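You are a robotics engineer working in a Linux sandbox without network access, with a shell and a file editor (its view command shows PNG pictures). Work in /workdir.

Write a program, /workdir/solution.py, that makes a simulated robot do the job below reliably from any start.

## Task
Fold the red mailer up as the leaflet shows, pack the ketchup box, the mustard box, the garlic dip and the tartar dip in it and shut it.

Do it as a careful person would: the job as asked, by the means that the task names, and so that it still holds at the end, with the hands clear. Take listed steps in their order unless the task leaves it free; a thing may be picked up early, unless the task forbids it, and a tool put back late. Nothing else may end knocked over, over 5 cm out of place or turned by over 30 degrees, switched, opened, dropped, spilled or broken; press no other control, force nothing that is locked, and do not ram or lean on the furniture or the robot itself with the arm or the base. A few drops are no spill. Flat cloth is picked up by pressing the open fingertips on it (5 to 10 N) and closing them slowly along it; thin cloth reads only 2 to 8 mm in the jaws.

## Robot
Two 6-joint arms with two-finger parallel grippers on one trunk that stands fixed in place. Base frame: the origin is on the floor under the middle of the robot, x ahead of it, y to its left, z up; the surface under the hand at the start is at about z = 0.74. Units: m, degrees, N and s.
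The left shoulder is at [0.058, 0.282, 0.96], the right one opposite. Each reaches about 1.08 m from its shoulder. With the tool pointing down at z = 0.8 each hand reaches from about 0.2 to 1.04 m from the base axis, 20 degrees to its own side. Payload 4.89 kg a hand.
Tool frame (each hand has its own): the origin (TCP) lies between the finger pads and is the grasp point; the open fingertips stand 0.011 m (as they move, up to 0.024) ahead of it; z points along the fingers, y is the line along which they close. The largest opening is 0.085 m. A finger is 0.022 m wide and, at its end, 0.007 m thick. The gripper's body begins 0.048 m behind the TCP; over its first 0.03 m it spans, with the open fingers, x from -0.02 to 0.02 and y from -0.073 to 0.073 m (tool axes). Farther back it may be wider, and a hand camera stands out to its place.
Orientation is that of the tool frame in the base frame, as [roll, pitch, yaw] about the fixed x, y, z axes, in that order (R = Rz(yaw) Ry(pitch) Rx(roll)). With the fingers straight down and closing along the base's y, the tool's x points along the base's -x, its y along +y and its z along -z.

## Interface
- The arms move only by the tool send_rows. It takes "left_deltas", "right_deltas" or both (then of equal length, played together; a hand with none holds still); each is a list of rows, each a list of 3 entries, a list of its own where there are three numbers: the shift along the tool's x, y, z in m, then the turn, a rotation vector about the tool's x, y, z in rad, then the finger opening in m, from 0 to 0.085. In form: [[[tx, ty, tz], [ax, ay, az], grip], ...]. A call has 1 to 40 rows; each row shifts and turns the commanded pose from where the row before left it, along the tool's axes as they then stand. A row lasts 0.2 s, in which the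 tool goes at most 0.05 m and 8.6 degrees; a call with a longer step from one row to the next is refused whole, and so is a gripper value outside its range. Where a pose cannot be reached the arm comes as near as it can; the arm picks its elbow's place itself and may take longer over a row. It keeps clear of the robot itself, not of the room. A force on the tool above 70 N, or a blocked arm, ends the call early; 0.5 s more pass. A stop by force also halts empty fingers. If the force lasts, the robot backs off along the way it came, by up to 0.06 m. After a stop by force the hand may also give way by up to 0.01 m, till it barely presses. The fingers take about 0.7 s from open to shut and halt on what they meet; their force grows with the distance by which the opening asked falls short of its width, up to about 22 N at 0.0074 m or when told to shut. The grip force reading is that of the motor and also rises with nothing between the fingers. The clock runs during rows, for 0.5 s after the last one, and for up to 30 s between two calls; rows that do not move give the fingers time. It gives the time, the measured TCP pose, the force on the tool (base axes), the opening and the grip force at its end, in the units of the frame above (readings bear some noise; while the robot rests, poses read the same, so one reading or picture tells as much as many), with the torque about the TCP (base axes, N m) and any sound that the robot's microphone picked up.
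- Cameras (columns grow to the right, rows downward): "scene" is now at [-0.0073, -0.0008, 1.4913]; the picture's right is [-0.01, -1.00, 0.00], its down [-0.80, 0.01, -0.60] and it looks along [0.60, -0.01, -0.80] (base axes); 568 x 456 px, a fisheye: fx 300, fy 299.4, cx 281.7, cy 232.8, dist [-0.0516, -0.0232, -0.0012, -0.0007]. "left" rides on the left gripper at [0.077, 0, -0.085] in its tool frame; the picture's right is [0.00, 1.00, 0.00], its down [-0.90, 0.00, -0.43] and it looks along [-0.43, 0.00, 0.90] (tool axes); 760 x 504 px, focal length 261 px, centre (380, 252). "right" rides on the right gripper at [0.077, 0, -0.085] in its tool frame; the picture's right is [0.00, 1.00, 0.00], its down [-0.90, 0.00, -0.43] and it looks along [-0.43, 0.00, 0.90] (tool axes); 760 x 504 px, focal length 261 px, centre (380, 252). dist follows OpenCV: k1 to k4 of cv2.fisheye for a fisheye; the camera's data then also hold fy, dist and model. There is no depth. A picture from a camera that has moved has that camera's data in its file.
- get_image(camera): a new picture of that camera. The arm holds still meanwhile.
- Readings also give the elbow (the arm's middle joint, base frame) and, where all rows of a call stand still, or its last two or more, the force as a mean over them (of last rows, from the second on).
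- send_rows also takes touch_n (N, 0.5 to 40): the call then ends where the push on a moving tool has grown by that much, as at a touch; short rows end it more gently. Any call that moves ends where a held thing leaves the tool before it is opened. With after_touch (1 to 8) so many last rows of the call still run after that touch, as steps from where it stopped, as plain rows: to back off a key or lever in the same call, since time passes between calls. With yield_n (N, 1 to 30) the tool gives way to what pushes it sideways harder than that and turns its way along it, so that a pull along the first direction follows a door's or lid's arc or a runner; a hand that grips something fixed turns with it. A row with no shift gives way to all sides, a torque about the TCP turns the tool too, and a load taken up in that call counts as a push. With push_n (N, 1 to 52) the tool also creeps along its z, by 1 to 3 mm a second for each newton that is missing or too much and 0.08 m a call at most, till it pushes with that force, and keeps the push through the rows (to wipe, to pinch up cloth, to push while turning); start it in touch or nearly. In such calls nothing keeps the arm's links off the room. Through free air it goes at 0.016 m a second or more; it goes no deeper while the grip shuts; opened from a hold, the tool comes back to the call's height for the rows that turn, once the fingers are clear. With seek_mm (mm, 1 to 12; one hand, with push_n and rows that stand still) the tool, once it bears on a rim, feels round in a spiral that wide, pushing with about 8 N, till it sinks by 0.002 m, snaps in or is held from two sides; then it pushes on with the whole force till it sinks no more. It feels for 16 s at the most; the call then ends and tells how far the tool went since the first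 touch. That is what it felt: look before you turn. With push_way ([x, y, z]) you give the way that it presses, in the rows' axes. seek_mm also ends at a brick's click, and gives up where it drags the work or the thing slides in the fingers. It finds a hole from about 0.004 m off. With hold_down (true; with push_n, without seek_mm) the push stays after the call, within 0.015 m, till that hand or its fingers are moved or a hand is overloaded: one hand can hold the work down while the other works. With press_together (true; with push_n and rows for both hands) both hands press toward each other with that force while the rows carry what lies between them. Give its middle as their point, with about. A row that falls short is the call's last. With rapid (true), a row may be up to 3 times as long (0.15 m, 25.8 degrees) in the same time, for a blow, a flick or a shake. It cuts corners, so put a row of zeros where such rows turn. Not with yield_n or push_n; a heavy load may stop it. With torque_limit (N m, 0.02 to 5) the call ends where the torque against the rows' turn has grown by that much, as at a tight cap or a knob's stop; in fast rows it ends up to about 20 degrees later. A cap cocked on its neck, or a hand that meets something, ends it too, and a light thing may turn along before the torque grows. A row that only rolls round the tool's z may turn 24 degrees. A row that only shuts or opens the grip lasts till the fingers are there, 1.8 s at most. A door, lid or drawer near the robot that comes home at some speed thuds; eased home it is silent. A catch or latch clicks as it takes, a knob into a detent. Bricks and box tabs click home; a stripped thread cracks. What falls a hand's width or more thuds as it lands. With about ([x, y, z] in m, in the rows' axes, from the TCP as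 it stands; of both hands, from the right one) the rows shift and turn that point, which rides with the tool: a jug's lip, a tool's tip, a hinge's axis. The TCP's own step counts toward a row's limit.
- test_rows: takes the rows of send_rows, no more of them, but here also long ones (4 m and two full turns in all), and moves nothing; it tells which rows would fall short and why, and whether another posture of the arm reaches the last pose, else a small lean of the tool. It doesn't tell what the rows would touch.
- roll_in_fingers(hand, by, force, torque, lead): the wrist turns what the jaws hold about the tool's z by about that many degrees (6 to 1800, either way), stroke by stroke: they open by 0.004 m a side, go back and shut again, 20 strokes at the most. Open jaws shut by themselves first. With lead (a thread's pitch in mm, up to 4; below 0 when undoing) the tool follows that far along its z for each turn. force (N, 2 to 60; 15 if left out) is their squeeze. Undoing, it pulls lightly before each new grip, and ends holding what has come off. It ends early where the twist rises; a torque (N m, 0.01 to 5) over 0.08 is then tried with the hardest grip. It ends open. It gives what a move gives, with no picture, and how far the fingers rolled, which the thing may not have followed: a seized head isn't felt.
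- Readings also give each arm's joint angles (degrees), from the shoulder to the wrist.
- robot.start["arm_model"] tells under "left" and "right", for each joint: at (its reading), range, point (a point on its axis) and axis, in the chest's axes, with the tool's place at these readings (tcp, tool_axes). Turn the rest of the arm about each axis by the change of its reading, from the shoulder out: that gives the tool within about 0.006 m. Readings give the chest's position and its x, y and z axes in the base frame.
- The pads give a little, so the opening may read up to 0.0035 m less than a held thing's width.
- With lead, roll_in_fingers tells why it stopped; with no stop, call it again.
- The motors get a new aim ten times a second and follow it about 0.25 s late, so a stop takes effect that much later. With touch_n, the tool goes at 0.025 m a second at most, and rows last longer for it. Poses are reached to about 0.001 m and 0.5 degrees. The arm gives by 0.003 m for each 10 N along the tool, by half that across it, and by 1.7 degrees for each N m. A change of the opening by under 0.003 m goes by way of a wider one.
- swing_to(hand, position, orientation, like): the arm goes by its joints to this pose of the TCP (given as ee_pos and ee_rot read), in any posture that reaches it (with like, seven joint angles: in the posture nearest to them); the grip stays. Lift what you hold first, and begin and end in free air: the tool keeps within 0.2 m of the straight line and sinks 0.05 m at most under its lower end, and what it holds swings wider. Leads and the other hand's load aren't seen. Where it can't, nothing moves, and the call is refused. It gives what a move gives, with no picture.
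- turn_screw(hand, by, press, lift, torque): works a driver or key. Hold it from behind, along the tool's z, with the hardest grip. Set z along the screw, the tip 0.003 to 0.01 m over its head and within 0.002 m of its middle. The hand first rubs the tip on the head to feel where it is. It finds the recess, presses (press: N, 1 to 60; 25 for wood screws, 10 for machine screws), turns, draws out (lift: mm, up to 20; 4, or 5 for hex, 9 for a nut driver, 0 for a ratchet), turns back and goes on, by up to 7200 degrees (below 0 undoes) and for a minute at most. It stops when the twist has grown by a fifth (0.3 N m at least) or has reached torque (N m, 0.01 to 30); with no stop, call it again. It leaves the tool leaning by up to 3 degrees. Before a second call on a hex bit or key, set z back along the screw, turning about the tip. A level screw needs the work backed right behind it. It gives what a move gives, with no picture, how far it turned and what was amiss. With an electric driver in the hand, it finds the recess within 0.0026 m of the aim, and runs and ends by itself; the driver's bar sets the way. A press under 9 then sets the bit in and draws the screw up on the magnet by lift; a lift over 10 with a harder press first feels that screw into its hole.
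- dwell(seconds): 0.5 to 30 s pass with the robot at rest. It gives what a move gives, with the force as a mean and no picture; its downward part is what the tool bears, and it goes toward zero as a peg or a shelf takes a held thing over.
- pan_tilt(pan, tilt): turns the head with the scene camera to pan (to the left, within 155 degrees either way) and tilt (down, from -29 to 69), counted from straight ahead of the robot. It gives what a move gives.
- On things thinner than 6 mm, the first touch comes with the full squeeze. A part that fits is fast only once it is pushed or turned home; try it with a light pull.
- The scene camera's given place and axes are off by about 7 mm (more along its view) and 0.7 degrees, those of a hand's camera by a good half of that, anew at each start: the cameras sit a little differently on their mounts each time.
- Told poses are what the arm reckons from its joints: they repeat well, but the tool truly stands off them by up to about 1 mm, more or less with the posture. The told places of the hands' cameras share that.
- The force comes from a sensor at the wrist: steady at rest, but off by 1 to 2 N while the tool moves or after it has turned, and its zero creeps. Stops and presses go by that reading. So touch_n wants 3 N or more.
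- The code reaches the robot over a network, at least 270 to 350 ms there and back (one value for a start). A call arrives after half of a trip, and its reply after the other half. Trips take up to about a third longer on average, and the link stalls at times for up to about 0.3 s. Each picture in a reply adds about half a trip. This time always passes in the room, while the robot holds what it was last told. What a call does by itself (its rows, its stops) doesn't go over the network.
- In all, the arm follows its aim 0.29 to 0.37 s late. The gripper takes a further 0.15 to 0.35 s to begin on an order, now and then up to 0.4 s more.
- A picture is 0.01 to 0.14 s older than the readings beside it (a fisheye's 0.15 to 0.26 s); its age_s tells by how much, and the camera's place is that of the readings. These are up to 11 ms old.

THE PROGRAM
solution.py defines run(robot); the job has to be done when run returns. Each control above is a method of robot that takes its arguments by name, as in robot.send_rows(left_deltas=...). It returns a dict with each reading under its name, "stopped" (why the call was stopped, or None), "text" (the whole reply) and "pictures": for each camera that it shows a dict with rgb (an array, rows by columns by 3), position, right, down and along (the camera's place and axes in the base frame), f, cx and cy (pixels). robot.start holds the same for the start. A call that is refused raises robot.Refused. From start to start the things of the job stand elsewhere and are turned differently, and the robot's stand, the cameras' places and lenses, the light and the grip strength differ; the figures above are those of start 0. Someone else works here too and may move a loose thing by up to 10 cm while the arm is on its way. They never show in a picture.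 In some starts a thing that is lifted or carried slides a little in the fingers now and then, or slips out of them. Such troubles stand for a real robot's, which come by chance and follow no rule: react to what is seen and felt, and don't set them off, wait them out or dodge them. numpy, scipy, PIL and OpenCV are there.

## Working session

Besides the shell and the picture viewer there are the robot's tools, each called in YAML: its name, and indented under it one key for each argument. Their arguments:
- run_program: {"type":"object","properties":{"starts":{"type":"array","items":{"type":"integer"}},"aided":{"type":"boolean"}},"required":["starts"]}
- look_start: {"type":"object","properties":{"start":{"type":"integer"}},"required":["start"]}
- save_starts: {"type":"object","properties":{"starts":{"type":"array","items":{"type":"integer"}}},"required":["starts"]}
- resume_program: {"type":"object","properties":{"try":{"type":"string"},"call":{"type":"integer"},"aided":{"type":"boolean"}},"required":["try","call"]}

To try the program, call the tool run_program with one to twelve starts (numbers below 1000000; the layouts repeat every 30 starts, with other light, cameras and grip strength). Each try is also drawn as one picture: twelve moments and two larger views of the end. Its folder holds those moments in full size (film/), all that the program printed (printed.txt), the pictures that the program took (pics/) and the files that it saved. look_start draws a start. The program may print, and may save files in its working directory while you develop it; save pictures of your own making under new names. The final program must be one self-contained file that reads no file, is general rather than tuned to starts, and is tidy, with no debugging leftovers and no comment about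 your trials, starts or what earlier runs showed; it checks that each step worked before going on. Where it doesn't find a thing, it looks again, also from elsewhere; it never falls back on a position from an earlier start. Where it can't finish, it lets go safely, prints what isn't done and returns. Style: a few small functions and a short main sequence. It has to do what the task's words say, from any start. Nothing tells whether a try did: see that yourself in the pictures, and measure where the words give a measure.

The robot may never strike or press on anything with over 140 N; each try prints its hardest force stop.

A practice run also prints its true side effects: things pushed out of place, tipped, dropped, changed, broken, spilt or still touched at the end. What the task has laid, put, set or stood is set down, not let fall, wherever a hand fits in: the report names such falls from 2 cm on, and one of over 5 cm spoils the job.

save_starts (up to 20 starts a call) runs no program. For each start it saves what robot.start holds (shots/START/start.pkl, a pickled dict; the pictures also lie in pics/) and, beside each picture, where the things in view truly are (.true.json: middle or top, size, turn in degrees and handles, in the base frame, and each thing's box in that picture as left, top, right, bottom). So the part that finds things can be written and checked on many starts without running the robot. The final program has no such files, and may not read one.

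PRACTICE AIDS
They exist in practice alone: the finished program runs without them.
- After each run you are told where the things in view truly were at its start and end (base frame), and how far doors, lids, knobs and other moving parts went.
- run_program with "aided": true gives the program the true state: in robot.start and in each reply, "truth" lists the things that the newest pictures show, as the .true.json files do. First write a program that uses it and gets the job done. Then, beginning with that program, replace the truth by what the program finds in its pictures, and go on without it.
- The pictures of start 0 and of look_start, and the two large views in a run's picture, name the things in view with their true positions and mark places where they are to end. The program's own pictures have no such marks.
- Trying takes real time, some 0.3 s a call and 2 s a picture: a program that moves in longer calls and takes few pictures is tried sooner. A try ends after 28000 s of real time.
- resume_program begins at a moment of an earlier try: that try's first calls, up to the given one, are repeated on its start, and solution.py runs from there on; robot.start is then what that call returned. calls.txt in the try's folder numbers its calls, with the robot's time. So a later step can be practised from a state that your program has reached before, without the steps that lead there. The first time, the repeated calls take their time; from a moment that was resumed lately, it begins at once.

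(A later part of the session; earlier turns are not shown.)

```bash
cd /workdir && ls && cat mk.sh lg.sh
```

```text
__pycache__
dev
dev_ok049
dry.py
lg.sh
mk.sh
mont.py
pics
rect.py
runs
shots
solution.py
start0
#!/bin/bash
cd /workdir; cat dev/lib.py "$@" > solution.py; python3 dry.py 2>&1 | tail -15; date +%T
#!/bin/bash
cd /workdir; d=$(ls -d runs/* | sort -V | tail -1); echo $d $(date +%T); tail -n ${1:-200} $d/log.txt | cut -c1-260; tail -5 $d/printed.txt
```

```bash
cd /workdir && cat dev/lib.py
```

```text
import re
import numpy as np
from scipy.spatial.transform import Rotation as Rot
MM=1e-3
import builtins
def print(*a):
    with open('log.txt','a') as f: builtins.print(*a,file=f)
def unit(v):
    v=np.array(v,float); return v/np.linalg.norm(v)
def tip_reach(w):
    """mm from TCP to finger tips, opening w mm"""
    return np.sqrt(57.5**2-(w/2-5.7)**2)-33.5
def axes(z,x):
    z=unit(z); x=np.array(x,float); x=unit(x-z*(x@z))
    return np.array([x,np.cross(z,x),z]).T
def sd(a): return np.sin(np.radians(a))
def cd(a): return np.cos(np.radians(a))
def rot(ax,deg): return Rot.from_rotvec(unit(ax)*np.radians(deg)).as_matrix()
class Abort(Exception): pass
def run(robot):
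    g=Rig(robot)
    try: main(g)
    except Abort: pass
class P:
    """tip midpoint (mm, mailer frame), R, opening mm"""
    def __init__(s,p,R,w=0): s.p=np.array(p,float); s.R=R; s.w=w
    def __add__(s,d): return P(s.p+np.array(d,float),s.R,s.w)
    def __sub__(s,d): return s+(-np.array(d,float))
    def grip(s,w): return P(s.p,s.R,w)
class Rig:
    def __init__(s,robot):
        s.robot=robot; s.last=robot.start; s.o=np.array([0,0,0.74]); s.F=np.eye(3); s.cmd={}; s.n=0
        for h in ('left','right'): s.sync(h, s.last[h+'_width']/MM if s.last[h+'_grasp_force']<10 else 0)
        for h in ('left','right'):
            f=np.array(s.last[h+'_contact_force'])
            if np.linalg.norm(f)>10: s.cmd[h]=(s.cmd[h][0]-[0,0,f[2]/3*MM],)+s.cmd[h][1:]
    def sync(s,h,w=None):
        s.cmd[h]=(np.array(s.last[h+'_ee_pos']),Rot.from_euler('xyz',s.last[h+'_ee_rot'],degrees=True).as_matrix(),s.cmd[h][2] if w is None else float(np.clip(w,0,85)))
    def frame(s,x,y,deg): s.o=np.array([x,y,s.o[2]]); s.F=rot([0,0,1],deg)
    def base(s,q):
        R=s.F@q.R
        return (s.o+s.F@q.p*MM-R[:,2]*tip_reach(q.w)*MM,R,q.w)
    def local(s,c):
        return P(s.F.T@((c[0]-s.o)/MM+c[1][:,2]*tip_reach(c[2])),s.F.T@c[1],c[2])
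    def at(s,h): return s.local(s.cmd[h])
    def meas(s,h): return s.local((np.array(s.last[h+'_ee_pos']),Rot.from_euler('xyz',s.last[h+'_ee_rot'],degrees=True).as_matrix(),s.last[h+'_width']/MM))
    def force(s,h): return s.F.T@np.array(s.last.get(h+'_mean force',s.last[h+'_contact_force']))
    def move(s,left=None,right=None,v=150,w=40,tag=''):
        paths={h:([q] if isinstance(q,P) else list(q)) for h,q in (('left',left),('right',right)) if q is not None}
        cur=dict(s.cmd); poses=[]
        for i in range(max(map(len,paths.values()))):
            goal={**cur,**{h:s.base(q[min(i,len(q)-1)]) for h,q in paths.items()}}
            rv={h:Rot.from_matrix(cur[h][1].T@goal[h][1]).as_rotvec() for h in cur}
            n=max(1,*[int(np.ceil(max(np.linalg.norm(goal[h][0]-cur[h][0])/(v*MM*0.2),np.degrees(np.linalg.norm(rv[h]))/(w*0.2),abs(goal[h][2]-cur[h][2])/20)-1e-6)) for h in paths])
            for t in np.arange(1,n+1)/n:
                poses.append({h:(p+(goal[h][0]-p)*t,R@Rot.from_rotvec(rv[h]*t).as_matrix(),g+(goal[h][2]-g)*t) for h,(p,R,g) in cur.items()})
            cur=goal
        hands=list(paths)
        while poses:
            part=[s.cmd]+poses[:40]
            rows={h+'_deltas':[[(a[h][1].T@(b[h][0]-a[h][0])).tolist(),Rot.from_matrix(a[h][1].T@b[h][1]).as_rotvec().tolist(),float(np.clip(b[h][2],0,85))*MM] for a,b in zip(part,part[1:])] for h in hands}
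            s.last=s.robot.send_rows(**rows); s.n+=1
            stop=s.last['stopped']
            if stop and 'held thing left' in stop:
                k=int(re.search(r'row (\d+)',stop).group(1)); tag+=f' [slip{k}]'
                for h in cur: s.sync(h)
                poses=poses[k-1:]; hands=list(cur)
                if tag.count('slip')>8: break
                continue
            s.cmd=dict(part[-1]); poses=poses[40:]
            if stop or 'reach' in s.last['text']: break
        s.log(tag,paths)
        if s.last['stopped'] or 'reach' in s.last['text']: raise Abort()
    def grip(s,**ws):
        s.last=s.robot.send_rows(**{h+'_deltas':[[[0,0,0],[0,0,0],w*MM]] for h,w in ws.items()}); s.n+=1
        for h,w in ws.items(): s.cmd[h]=s.cmd[h][:2]+(w,)
        s.log('grip',ws)
    def need(s,k,lo):
        if s.told.get(k,0)<lo: print('ABORT',k); raise Abort()
    items=False
    def log(s,tag,hs=('left','right')):
        t=f"#{s.n} {s.last['time_s']:.0f}s {tag}"
        for h in hs:
            m=s.meas(h); t+=f" |{h[0]} {np.round(m.p,1).tolist()} e{np.round(m.p-s.at(h).p,1).tolist()} w{m.w:.1f} F{np.round(s.force(h),1).tolist()}"
        for h in ('left','right'):
            if h not in hs and np.linalg.norm(s.force(h))>6: t+=f" ({h[0]}{np.round(s.force(h)).astype(int).tolist()})"
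        extra=[l for l in s.last['text'].split('\n') if not l.startswith(('time_s','left_','right_','chest','head','left joints','right joints'))]
        print(t.replace(', ',','),*['TOUCH' if 'as was asked' in e else e[:170] for e in extra],s.tdiff())
    told={}
    def tdiff(s,r=None):
        out=[]
        for t in (r or s.last).get('truth',[]):
            k=t['name'].replace('red mailer ','')
            if 'now' in t: k=''.join(x[0] for x in k.split()).upper(); v=round(t['now'],1 if k[1:] in('WT',) else None)
            elif k=='red mailer': k='M'; v=tuple([round(c*1000) for c in t['centre']]+[round(t['yaw']),round(t['tilt'])])
            elif 'inside' not in k and s.items: k=k[:3]; v=tuple(np.round(s.F.T@(np.array(t['centre'])-s.o)/MM).astype(int).tolist()+[round(t['yaw']),round(t['tilt'])]) if t['centre'][1]>0 else 0
            else: continue
            if s.told.get(k,0)!=v: out.append(f'{k}={v}'.replace(' ',''))
            s.told[k]=v
        return ' '.join(sorted(out))
    def true_frame(s,r=None):
        T={t['name'].replace('red mailer ',''):t for t in (r or s.last)['truth']}
        m=T['red mailer']; s.frame(*m['centre'][:2],m['yaw']+90)
        num=den=0
        for k,a in (('tuck flap',0),('lid',0),('back wall',0),('front wall',180),('left outer wall',90),('left wall top',90),('left inner wall',90),('right outer wall',-90),('right wall top',-90),('right inner wall',-90)):
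            if k in T:
                d=np.array(T[k]['centre'])-m['centre']; w=d[0]**2+d[1]**2
                num+=w*((np.degrees(np.arctan2(d[1],d[0]))-a-m['yaw']-90+180)%360-180); den+=w
        s.frame(*m['centre'][:2],m['yaw']+90+num/(den+0.003))
    def press(s,h,n,**kw):
        s.last=s.robot.send_rows(**{h+'_deltas':[[[0,0,0],[0,0,0],s.cmd[h][2]*MM]]*5},push_n=n,**kw); s.n+=1
        s.sync(h); s.log('press',[h])
    def swing(s,h,q,**kw):
        p,R,w=s.base(q)
        s.last=s.robot.swing_to(hand=h,position=p.tolist(),orientation=Rot.from_matrix(R).as_euler('xyz',degrees=True).tolist(),**kw); s.n+=1
        s.cmd[h]=(p,R,s.cmd[h][2]); s.log('swing',[h]); print('    joints',s.last[h+'_joint angles'])
    def head(s,pan,tilt): s.last=s.robot.pan_tilt(pan=pan,tilt=tilt); s.n+=1
    def dwell(s,t): s.last=s.robot.dwell(seconds=t); s.n+=1; s.log('dwell')
    def pic(s,c):
        r=s.robot.get_image(camera=c); s.n+=1; s.seen=r; print(f'#{s.n} pic',c,s.tdiff(r))
        return r['pictures'][c]
```

```bash
cd /workdir && cat dev/st.py
```

```text
UP=np.array([0,0,1.]); U=np.array([1.,0,0]); V=np.array([0,1.,0])
SIDE={'left':1,'right':-1}
def leaning(toward,deg,camera):
    """tool axes: hand's top leans toward a level direction"""
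    return rot(np.cross(UP,toward),deg)@axes(-UP,camera)
def hold(g,h,q,n=25,via=()):
    g.move(**{h:list(via)+[q+[0,0,30],q+[0,0,4],q,q+[0,0,-n/6],q+[0,0,-n/3]]},tag='hold')
class Crease:
    def __init__(s,at,out,camera): s.at=np.array(at,float); s.out=np.array(out,float); s.cam=np.array(camera,float)
    def tip(s,d,z,lean=-1,w=0):
        """pushing corner at d outward of the crease, height z"""
        R=leaning(s.out,lean,s.cam)
        across=s.out*cd(lean)-UP*sd(lean)
        return P(s.at+s.out*d+UP*z+across*(11 if abs(s.cam@s.out)>0.5 else -w/2),R,w)
    def arc(s,a,r,lean=-1,w=0):
        return s.tip(r*cd(a)+1.5*sd(a),1.5+r*sd(a)-1.5*cd(a),lean,w)
    def push(s,a,r,R,w=0):
        n=s.out*sd(a)-UP*cd(a)
        return P(s.at+UP*1.5+(s.out*cd(a)+UP*sd(a))*r+n*(1.5+11*abs(n@R[:,0])+(w/2+4.4)*abs(n@R[:,1])),R,w)
def catch_edge(g,h,c,L,want,via=()):
    g.move(**{h:list(via)+[c.tip(L+6,30),c.tip(L+6,6)]}); g.sync(h); f0=g.force(h)
    g.move(**{h:c.tip(L+6,-2.5)},v=30,tag='table')
    z=g.meas(h).p[2]-c.tip(0,0).p[2]-0.6
    d=L-want/3.2
    for _ in range(5):
        g.move(**{h:c.tip(d,z)},v=15,tag='bite')
        miss=want-(g.force(h)-f0)@c.out
        if miss<1.5: break
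        d-=miss/2.8
    return d
def release(g,h):
    g.move(**{h:g.at(h)+[0,0,35]},tag='release')
def lift_edge(g,h,c,L,to=90,via=(),n=13):
    r=catch_edge(g,h,c,L,n,via)
    g.move(**{h:[c.arc(a,np.interp(a,[10,30,60,90],[r,r-1.2,r-2,r-2])) for a in [2,5,10,15,20,25]+list(range(30,to+1,10))]},v=50,tag='lift')
RH=leaning(unit([-1,-0.5,0]),35,-V)
def set_flap(g):
    hold(g,'right',P([160,0,6.5],RH),35)
    c=Crease([264.9,0,0],U,-U)
    lift_edge(g,'left',c,62.5,100)
    g.move(left=[c.tip(10,80),c.tip(70,80)]); g.need('TF',35)
    release(g,'right')
def back_wall(g):
    hold(g,'right',P([-30,-10,6.5],RH),35)
    R=leaning(V,50,-U)
    def hook(a):
        r=np.interp(a,[3.5,8,12,18,25,90],[227,222,216,212,210,206])
        return P([77.5+r*cd(a),80,-8.5+r*sd(a)],R)
    g.move(left=[g.at('left')+[0,100,0],hook(3.5)+[0,35,30],hook(3.5)+[0,35,0]]+[hook(a) for a in [3.5,8,12,18]+list(range(25,111,5))],v=120); g.need('L',3)
    c=Crease([66.5,50,0],U,-U); R=leaning(U,40,V)
    g.move(left=[hook(110)+[0,30,30],hook(110)+[100,130,30],P([260,200,80],R),P([260,50,20],R)],v=200); g.pic('scene')
    g.move(left=[c.push(a,55,R) for a in range(25,91,10)],v=100); g.pic('scene')
    g.move(left=[c.push(a,55,R) for a in range(100,151,10)],v=60); g.pic('scene')
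    g.move(left=[c.push(a,55,R) for a in (160,168)],v=60)
    g.pic('scene')
    g.move(left=[c.push(a,55,R) for a in range(160,79,-10)]+[P([200,50,120],R)]); g.pic('scene')
def front_wall(g):
    release(g,'right')
    g.move(right=[P([-150,-22,40],axes(-UP,-U))])
    q=P([20,20,4.2],leaning(V,35,-U),0)
    hold(g,'left',q,38,via=[P([190,230,150],leaning(V,10,V),0),P([0,230,150],q.R),q+[-20,30,100]])
    c=Crease([-66.5,-22,0],-U,-U)
    lift_edge(g,'right',c,69,90)
    g.move(right=[c.tip(10,85),c.tip(70,85)]); g.pic('left'); g.need('FW',35)
    c=Crease([-66.5,-60,0],-U,-U); R=leaning(-U,10,-U)
    g.move(right=[c.tip(70,40)]+[c.push(a,55,R) for a in range(40,171,10)],v=100)
    g.move(right=[c.push(a,55,R) for a in range(160,59,-20)],v=100)
OTHER={'left':'right','right':'left'}
def ear(g,h,end,top=165):
    out=V*SIDE[h]; e=U*end; hinge=e*66.5+out*105+UP*15
    def at(a):
        R=rot(np.cross(UP,-e),np.interp(a,[70,130],[0,15]))@leaning(out,np.interp(a,[50,110],[50,25]),-U)
        n=e*cd(a)+out*sd(a)
        return P(hinge+(out*cd(a)-e*sd(a))*43+n*(1.5+11*abs(n@R[:,0])+4.4*abs(n@R[:,1])),R)
    first=P(e*130+out*148+UP*15,at(0).R)
    g.move(**{h:[first+out*60+UP*80-e*130,first+out*60+UP*40,first+out*40,first]+[at(a) for a in range(0,91,15)]})
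    g.move(**{h:[at(a) for a in np.linspace(105,top,5)]},v=100)
    g.move(**{h:[at(top-20),at(top-40),at(100),at(75),at(75)+out*30+UP*70]})
def hold_floor(g,h,via=()):
    out=V*SIDE[h]; q=P(out*50+UP*4.9,leaning(out,10,out))
    hold(g,h,q,36,via=list(via)+[q+[0,0,100]])
def side_lift(g,h):
    out=V*SIDE[h]
    c=Crease(out*184,out,out)
    lift_edge(g,h,c,67,90,via=[c.tip(76,100)],n=10)
    g.move(**{h:[c.tip(10,90),c.tip(70,90)]})
def side_raise(g,h):
    out=V*SIDE[h]; R=axes(-UP,-U)
    def way(a): return out*cd(a)+UP*sd(a)
    g.move(**{h:[P(out*212+UP*90,R,70),P(out*212+UP*24,R,70),P(out*190+UP*40,R,60),P(out*184+UP*48,R,20),P(out*184+UP*48,R,0)]})
    g.move(**{h:[P(out*108.3+UP*42+way(a)*75.7,R) for a in range(10,81,10)]},v=70)
    g.move(**{h:g.at(h).grip(20)})
    g.move(**{h:[P(out*160+UP*135,R,65),P(out*200+UP*150,R,65)]},v=80)
def hold_ears(g,h):
    out=V*SIDE[h]; R=axes(-UP,out)
    def at(z,w): return P(out*109+UP*z,R,w)
    g.move(**{h:[g.at(h)+[0,0,115],at(100,85),at(80,85)]}); g.sync(h)
    g.move(**{h:[at(75,85),at(74,75),at(70,55),at(65,40),at(61,32),at(58,32)]},v=10)
def side_crease(g,h):
    out=V*SIDE[h]
    def thumb(v,z,lean=25): return P(out*v+UP*z+(out*cd(lean)-UP*sd(lean))*5,leaning(out,lean,-U),0)
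    g.move(**{h:[thumb(260,110),thumb(230,50),thumb(180,58),thumb(150,78),thumb(125,86),thumb(108,88)]})
    g.move(**{h:[thumb(*a) for a in ((103,87),(99,84.5),(95,80.5),(92,75),(90.5,67))]},v=25)
    g.move(**{h:[thumb(92,80),thumb(110,100),thumb(200,110)]})
def fork(h,v,z,lean,w):
    out=V*SIDE[h]
    return P(out*v+UP*z-(out*cd(lean)-UP*sd(lean))*w/2,leaning(out,lean,-U),w)
def side_roll(g,h):
    g.move(**{h:[fork(h,v,z,45,60) for v,z in ((250,80),(230,38),(190,38),(160,46),(130,52),(111.5,55))]},v=100)
    g.move(**{h:[fork(h,*a) for a in ((111,55,20,55),(110,50,0,50),(110,32,0,50))]},v=40,w=30)
def side_lock(g,h):
    out=V*SIDE[h]; R=leaning(-U,22,-U)
    def at(v,z,w): return P(U*5+out*v+UP*z,R,w)
    g.move(**{h:[at(86,30,50),at(92,22,36),at(99,20,22),at(104,20,10)]},v=20,w=20)
    g.grip(**{h:0}); g.grip(**{h:6})
    for z in (10,6,2,-2):
        g.move(**{h:at(104,z,6)},v=20)
        if 'click' in g.last['text']: break
    else: raise Abort()
    g.move(**{h:at(104,13,6)},v=30)
    g.grip(**{h:40})
    g.move(**{h:at(104,110,40)},v=80)
def pack(g,name,width,spot,close,slide):
    t=g.things[name]
    p=g.F.T@(np.array(t['centre'])-g.o)/MM; x=g.F.T@np.array([cd(t['yaw']),sd(t['yaw']),0])
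    if x@[-1,-1,0]<0: x=-x
    cam=-U if close[1] else -V
    if 'dip' in name: x=cam
    q=P([p[0],p[1],13],axes(-UP,x),width+18)
    g.move(right=[q+[0,0,140],q+[0,0,40],q]); g.grip(right=0)
    w=g.meas('right').w; d=g.at('right').p[2]-13
    R=axes(-UP,cam); e=P([*spot,8.5+d],R,0)
    g.move(right=[g.at('right')+[0,0,130],e+[0,0,130],e+[0,0,20]]); g.move(right=e,v=30)
    g.grip(right=w+(10 if slide else 7))
    if slide:
        a=g.at('right'); n=np.array(close,float); heel=a.p-n*a.w/2
        def at(k):
            Rk=rot(np.cross(n,UP),25*k)
            return P(heel+n*(slide+5)*k+Rk@n*a.w/2,Rk@R,a.w)
        g.move(right=[at(k) for k in (0.25,0.5,0.75,1)],v=40,w=25)
    g.pic('right')
    a=g.at('right'); g.move(right=[a+[0,0,5],a+[0,0,20]-a.R[:,2]*10,a+[0,0,20]-a.R[:,2]*110])
def on_wing(h,A,W,w,back=0,shift=(0,0,0),BW=84,tau=25):
    out=V*SIDE[h]; es=U*cd(A)+UP*sd(A); ow=out*cd(W)+(UP*cd(A)-U*sd(A))*sd(W)
    z=-(es*cd(tau)+ow*sd(tau))
    return P(U*(66.5+68.8*cd(BW))+UP*70+es*88+out*97+ow*36-z*back+np.array(shift),axes(z,ow),w)
def both(f): return dict(left=f('left'),right=f('right'))
def wings(g):
    g.move(**both(lambda h:[on_wing(h,63,0,60,120),on_wing(h,63,0,60,40)]))
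    g.move(**both(lambda h:on_wing(h,63,0,60)),v=60); g.pic('left')
    g.move(**both(lambda h:on_wing(h,63,0,15)),v=60)
    g.grip(left=0,right=0)
    g.move(**both(lambda h:[on_wing(h,63+27*k,92*k,0,0,(0,0,3*k)) for k in np.linspace(0,1,10)]),w=30); g.pic('scene')
    for a in (108,118,130):
        g.move(**both(lambda h:[on_wing(h,A,92,0,0,((A-90)*1.5,0,3)) for A in (a-9,a-4,a)]),w=20)
    g.pic('left');g.pic('scene')
    g.grip(left=20,right=20)
    g.move(**both(lambda h:[g.at(h)+V*SIDE[h]*3-g.at(h).R[:,2]*70]),v=60)
    g.pic('left');g.pic('scene')
def on_lid(phi,s=110,v=-30,lean=10):
    return P(np.array([73.7,v,70])+s*(UP*sd(phi)-U*cd(phi))+1.5*(U*sd(phi)+UP*cd(phi))+U*11,leaning(-V,lean,-U),0)
def on_flap(phi,tf,r=30,v=-10):
    b=phi-tf
    return P(np.array([73,v,70])+129.6*(UP*sd(phi)-U*cd(phi))+r*(UP*sd(b)-U*cd(b))+(U*sd(b)+UP*cd(b))*(1.5+4.4*abs(sd(b+22))),leaning(-U,22,-V),0)
def tuck(g):
    hold(g,'left',P([0,109,73.5],leaning(V,25,-U),0),27)
    g.move(right=[on_flap(45,38)+[0,0,50],on_flap(48,38)])
    g.move(right=[on_flap(*a) for a in ((42,38),(40,50),(38,60),(36,70))],v=40)
    g.move(right=[on_flap(*a) for a in ((34,80),(33,90),(32,99))],v=40)
    g.move(right=[on_flap(*a) for a in ((27,99),(23,98),(16,94))],v=40); g.pic('right')
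    g.move(right=[g.at('right')+[-20,0,5]])
    g.move(right=[g.at('right')+[0,0,60],on_lid(32,115,-10),on_lid(20,115,-10)])
    for phi in (10,4,0,-2,-4): g.move(right=on_lid(phi,115,-10),v=30)
    g.move(right=on_lid(30,115,-10),v=30); g.pic('right')
```

```bash
cd /workdir && cat dry.py; for r in 047 048 049 046 045; do echo "== $r"; sed -n '/^def main/,$p' runs/${r}_start9/solution.py; done; cat mont.py rect.py; ls pics
```

```text
"""kinematic dry run: dry.py [start] ; warns on reach, limits, arm-arm distance"""
import sys,pickle,json,copy,os,runpy,numpy as np
from scipy.spatial.transform import Rotation as Rot
class Arm:
    def __init__(s,m,chest,q):
        s.m={k:np.array(v,float) for k,v in m.items()}; s.c=np.array(chest); s.q=np.array(q,float)
    def fk(s,q):
        m=s.m; R=np.eye(3); t=s.c.copy(); pts=[]; ax=[]
        for i in range(7):
            pts.append(R@m['point'][i]+t); ax.append(R@m['axis'][i])
            Ri=Rot.from_rotvec(m['axis'][i]*np.radians(q[i]-m['at'][i])).as_matrix()
            t=t+R@(m['point'][i]-Ri@m['point'][i]); R=R@Ri
        return R@m['tcp']+t,R@m['tool_axes'].T,np.array(pts),np.array(ax)
    def ik(s,p,R):
        for _ in range(12):
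            p0,R0,pts,ax=s.fk(s.q); e=np.r_[p-p0,0.3*Rot.from_matrix(R@R0.T).as_rotvec()]
            if np.linalg.norm(e)<3e-4: break
            J=np.c_[np.cross(ax,p0-pts),0.3*ax].T
            s.q=np.clip(s.q+np.degrees(J.T@np.linalg.solve(J@J.T+1e-5*np.eye(6),e)).clip(-15,15),*s.m['range'].T)
        s.pts=pts; s.p=p0; s.R=R0
        return np.linalg.norm(e)
    def balls(s):
        P=s.pts; z=s.R[:,2]; up=P[1]+(P[3]-P[0]); up=P[3]+(P[1]-P[0])*0.95
        w2=s.p-z*0.242
        segs=[(P[1],up,.06),(P[3],P[4],.05),(P[4],P[5],.05),(P[5],w2,.05),(w2,s.p-z*0.09,.045)]
        return np.array([np.r_[a+(b-a)*t,r] for a,b,r in segs for t in np.linspace(0,1,7)])
class Robot:
    class Refused(Exception): pass
    def __init__(s,n):
        s.start=pickle.load(open(f'/workdir/shots/{n}/start.pkl','rb')); s.start['truth']=json.load(open(f'/workdir/shots/{n}/pics/000_scene.true.json'))['things']
        s.r=dict(s.start); s.r['text']=''; s.n=0
        s.arm={h:Arm(s.r['arm_model'][h],s.r['chest position'],s.r[h+'_joint angles']) for h in ('left','right')}
        s.pose={h:(np.array(s.r[h+'_ee_pos']),Rot.from_euler('xyz',s.r[h+'_ee_rot'],degrees=True).as_matrix()) for h in s.arm}
        for h in s.arm: s.arm[h].ik(*s.pose[h])
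    def out(s,dt):
        s.n+=1; s.r['time_s']+=dt+0.4
        for h,(p,R) in s.pose.items(): s.r[h+'_ee_pos']=p.tolist(); s.r[h+'_ee_rot']=Rot.from_matrix(R).as_euler('xyz',degrees=True).tolist(); s.r[h+'_joint angles']=s.arm[h].q.round().tolist()
        return dict(s.r)
    def send_rows(s,left_deltas=None,right_deltas=None,**kw):
        rows={h:r for h,r in (('left',left_deltas),('right',right_deltas)) if r}; N=len(next(iter(rows.values()))); warn={}
        assert 1<=N<=40 and all(len(r)==N for r in rows.values()); json.dumps(rows)
        for i in range(N):
            for h,r in rows.items():
                t,a,w=r[i]; assert np.linalg.norm(t)<=0.05 and np.linalg.norm(a)<=np.radians(8.6) and 0<=w<=0.085,r[i]
                p,R=s.pose[h]; s.pose[h]=(p+R@t,R@Rot.from_rotvec(a).as_matrix()); s.r[h+'_width']=w
                e=s.arm[h].ik(*s.pose[h])
                if e>0.004: warn[h+' unreachable']=(i,round(e,3),s.arm[h].q.round().tolist())
                b=s.arm[h].balls()[14:]
                if (b[:,0]-b[:,3]).min()<0.13: warn[h+' near trunk']=round((b[:,0]-b[:,3]).min(),3)
                if (b[:,0]+b[:,3]).max()>0.95: warn[h+' far']=max(warn.get(h+' far',0),round((b[:,0]+b[:,3]).max(),3))
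                if (b[:,2]-b[:,3]).min()<0.76: warn[h+' low']=round((b[:,2]-b[:,3]).min(),3)
            A,B=s.arm['left'].balls(),s.arm['right'].balls()
            d=(np.linalg.norm(A[:,None,:3]-B[None,:,:3],axis=2)-A[:,None,3]-B[None,:,3]).min()
            if d<0.04: warn['arms']=min(warn.get('arms',(9,0)),(round(d,3),i))
        if warn: print('  call',s.n+1,str(warn).replace('np.float64',''))
        return s.out(N*0.2+0.5)
    def get_image(s,camera): r=s.out(0.1); r['pictures']=s.start['pictures']; return r
    def pan_tilt(s,**k): return s.out(1)
    def dwell(s,seconds): return s.out(seconds)
if __name__=='__main__':
    os.makedirs('/tmp/dry',exist_ok=True); os.chdir('/tmp/dry'); open('log.txt','w')
    m=runpy.run_path('/workdir/solution.py'); m['Rig'].need=lambda *a:None
    for n in sys.argv[1:] or ['9']:
        r=Robot(n); m['run'](r); print('dry',n,'ok: calls',r.n,'time',round(r.r['time_s']))
== 047
def main(g):
    g.pic('scene'); g.true_frame(g.seen)
    g.grip(right=14)
    a=g.at('right'); b=a-a.R[:,2]*50
    g.move(right=[b],v=60)
    g.move(right=[b+[-20,-80,20],on_lid(52)+[-60,-150,70],on_lid(52)+[0,0,60],on_lid(58)])
    g.move(right=on_lid(52),v=30)
    g.grip(left=14); a=g.at('left'); b=a-a.R[:,2]*50
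    g.move(left=[b],v=60)
    g.move(left=[b+[-20,80,20],P([-20,230,150],leaning(V,20,V),0)]); g.pic('left')
    now=52
    for phi in (40,30,18):
        g.move(right=[on_lid(a) for a in np.linspace(now,phi,5)],v=40)
        if phi<40: g.move(right=[on_lid(a) for a in np.linspace(phi,50,5)],v=40); g.pic('left')
        now=50
    g.dwell(10); g.pic('scene')
== 048
def main(g):
    g.pic('scene'); g.true_frame(g.seen)
    g.move(left=[P([-20,230,170],leaning(-U,30,-U),0),P([-20,230,150],leaning(V,20,V),0)]); g.pic('left')
    now=52
    for phi in (40,30,18):
        g.move(right=[on_lid(a) for a in np.linspace(now,phi,5)],v=40)
        if phi<40: g.move(right=[on_lid(a) for a in np.linspace(phi,50,5)],v=40); g.pic('left')
        now=50 if phi<40 else 40
    g.dwell(10); g.pic('scene')
== 049
def main(g):
    g.pic('scene'); g.true_frame(g.seen)
    tuck(g)
    g.move(left=P([-20,230,150],leaning(V,20,V),0),right=P([-20,-230,150],leaning(-V,20,-V),0)); g.dwell(10); g.pic('left'); g.pic('scene')
== 046
def main(g):
    g.pic('right'); g.true_frame(g.seen)
    g.things={'garlic dip':dict(centre=[0.613,-0.373,0.758],yaw=0),'tartar dip':dict(centre=[0.668,-0.31,0.758],yaw=0)}
    pack(g,'garlic dip',52,(-6,0),U,0)
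    pack(g,'tartar dip',52,(-6,57),U,0)
    g.pic('right'); g.true_frame(g.seen)
    g.move(right=P([-20,-150,260],axes(-UP,-V),60),left=P([0,250,260],axes(-UP,V),60))
    g.head(15,55)
    wings(g)
== 045
def main(g):
    g.pic('scene'); g.true_frame(g.seen)
    g.move(left=P([0,330,200],axes(-UP,V),0))
    side_lock(g,'right')
    g.move(right=P([0,-150,150],axes(-UP,-U),0))
    g.head(-10,60)
    g.pic('scene'); g.true_frame(g.seen)
    pack(g,'ketchup box',50,(4,-33),-V,26)
    pack(g,'mustard box',28,(15,29),U,30)
    pack(g,'garlic dip',52,(-6,0),U,0)
    pack(g,'tartar dip',52,(-6,57),U,0)
    g.pic('right')
import sys,glob,os
from PIL import Image,ImageDraw
# usage: mont.py run cols scale pattern... [crop=l,t,r,b]
a=sys.argv[1:]; crop=None
if a[-1].startswith('crop='): crop=tuple(map(int,a.pop()[5:].split(',')))
d=sorted(glob.glob('runs/*'),key=lambda x:int(x[5:].split('_')[0]))[-1] if a[0]=='last' else glob.glob(f'runs/{a[0]}_*')[0]
fs=[f for p in a[3:] for f in sorted(glob.glob(f'{d}/{p}' if '/' in p or p.endswith('png') else f'{d}/pics/{p}.png')) if '/000_' not in f]
cols=int(a[1]); sc=float(a[2]); ims=[]
for f in fs:
    im=Image.open(f).convert('RGB')
    if crop: im=im.crop(crop)
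    im=im.resize((int(im.width*sc),int(im.height*sc)),Image.LANCZOS); ImageDraw.Draw(im).text((3,3),os.path.basename(f),fill=(255,255,0)); ims.append(im)
w=max(i.width for i in ims);h=max(i.height for i in ims)
W=Image.new('RGB',(w*min(cols,len(ims)),h*((len(ims)+cols-1)//cols)))
for i,im in enumerate(ims): W.paste(im,(w*(i%cols),h*(i//cols)))
W.save('pics/a.png'); print(W.size,len(ims))
import json,numpy as np,cv2
d='runs/003_start2/pics/'
def rect(n,u0,u1,v0,v1,s):
    c=json.load(open(d+n+'.json')); im=cv2.imread(d+n+'.png')
    U,V=np.meshgrid(np.arange(u1,u0,-1/s),np.arange(v1,v0,-1/s),indexing='ij')
    P=np.stack([0.3813+U/1000,0.1864+V/1000,0*U+0.743],-1)-c['position']
    z=P@c['along']; o=cv2.remap(im,(c['cx']+c['f']*(P@c['right'])/z).astype('f4'),(c['cy']+c['f']*(P@c['down'])/z).astype('f4'),cv2.INTER_CUBIC)
    for u in range(-140,340,20):
        y=int((u1-u)*s); cv2.putText(o,str(u),(0,y),0,0.35,(0,0,0))
        for v in range(-260,260,20): cv2.circle(o,(int((v1-v)*s),y),1,(255,0,0),-1)
    for v in range(-260,260,20): cv2.putText(o,str(v),(int((v1-v)*s),10),0,0.35,(0,0,0))
    return o
a=rect('013_left',-150,110,-270,30,3); b=rect('015_left',80,340,-190,30,3)
cv2.imwrite('pics/a.png',np.hstack([a,b]))
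a.png
all0.png
all1.png
all2.png
b.png
```

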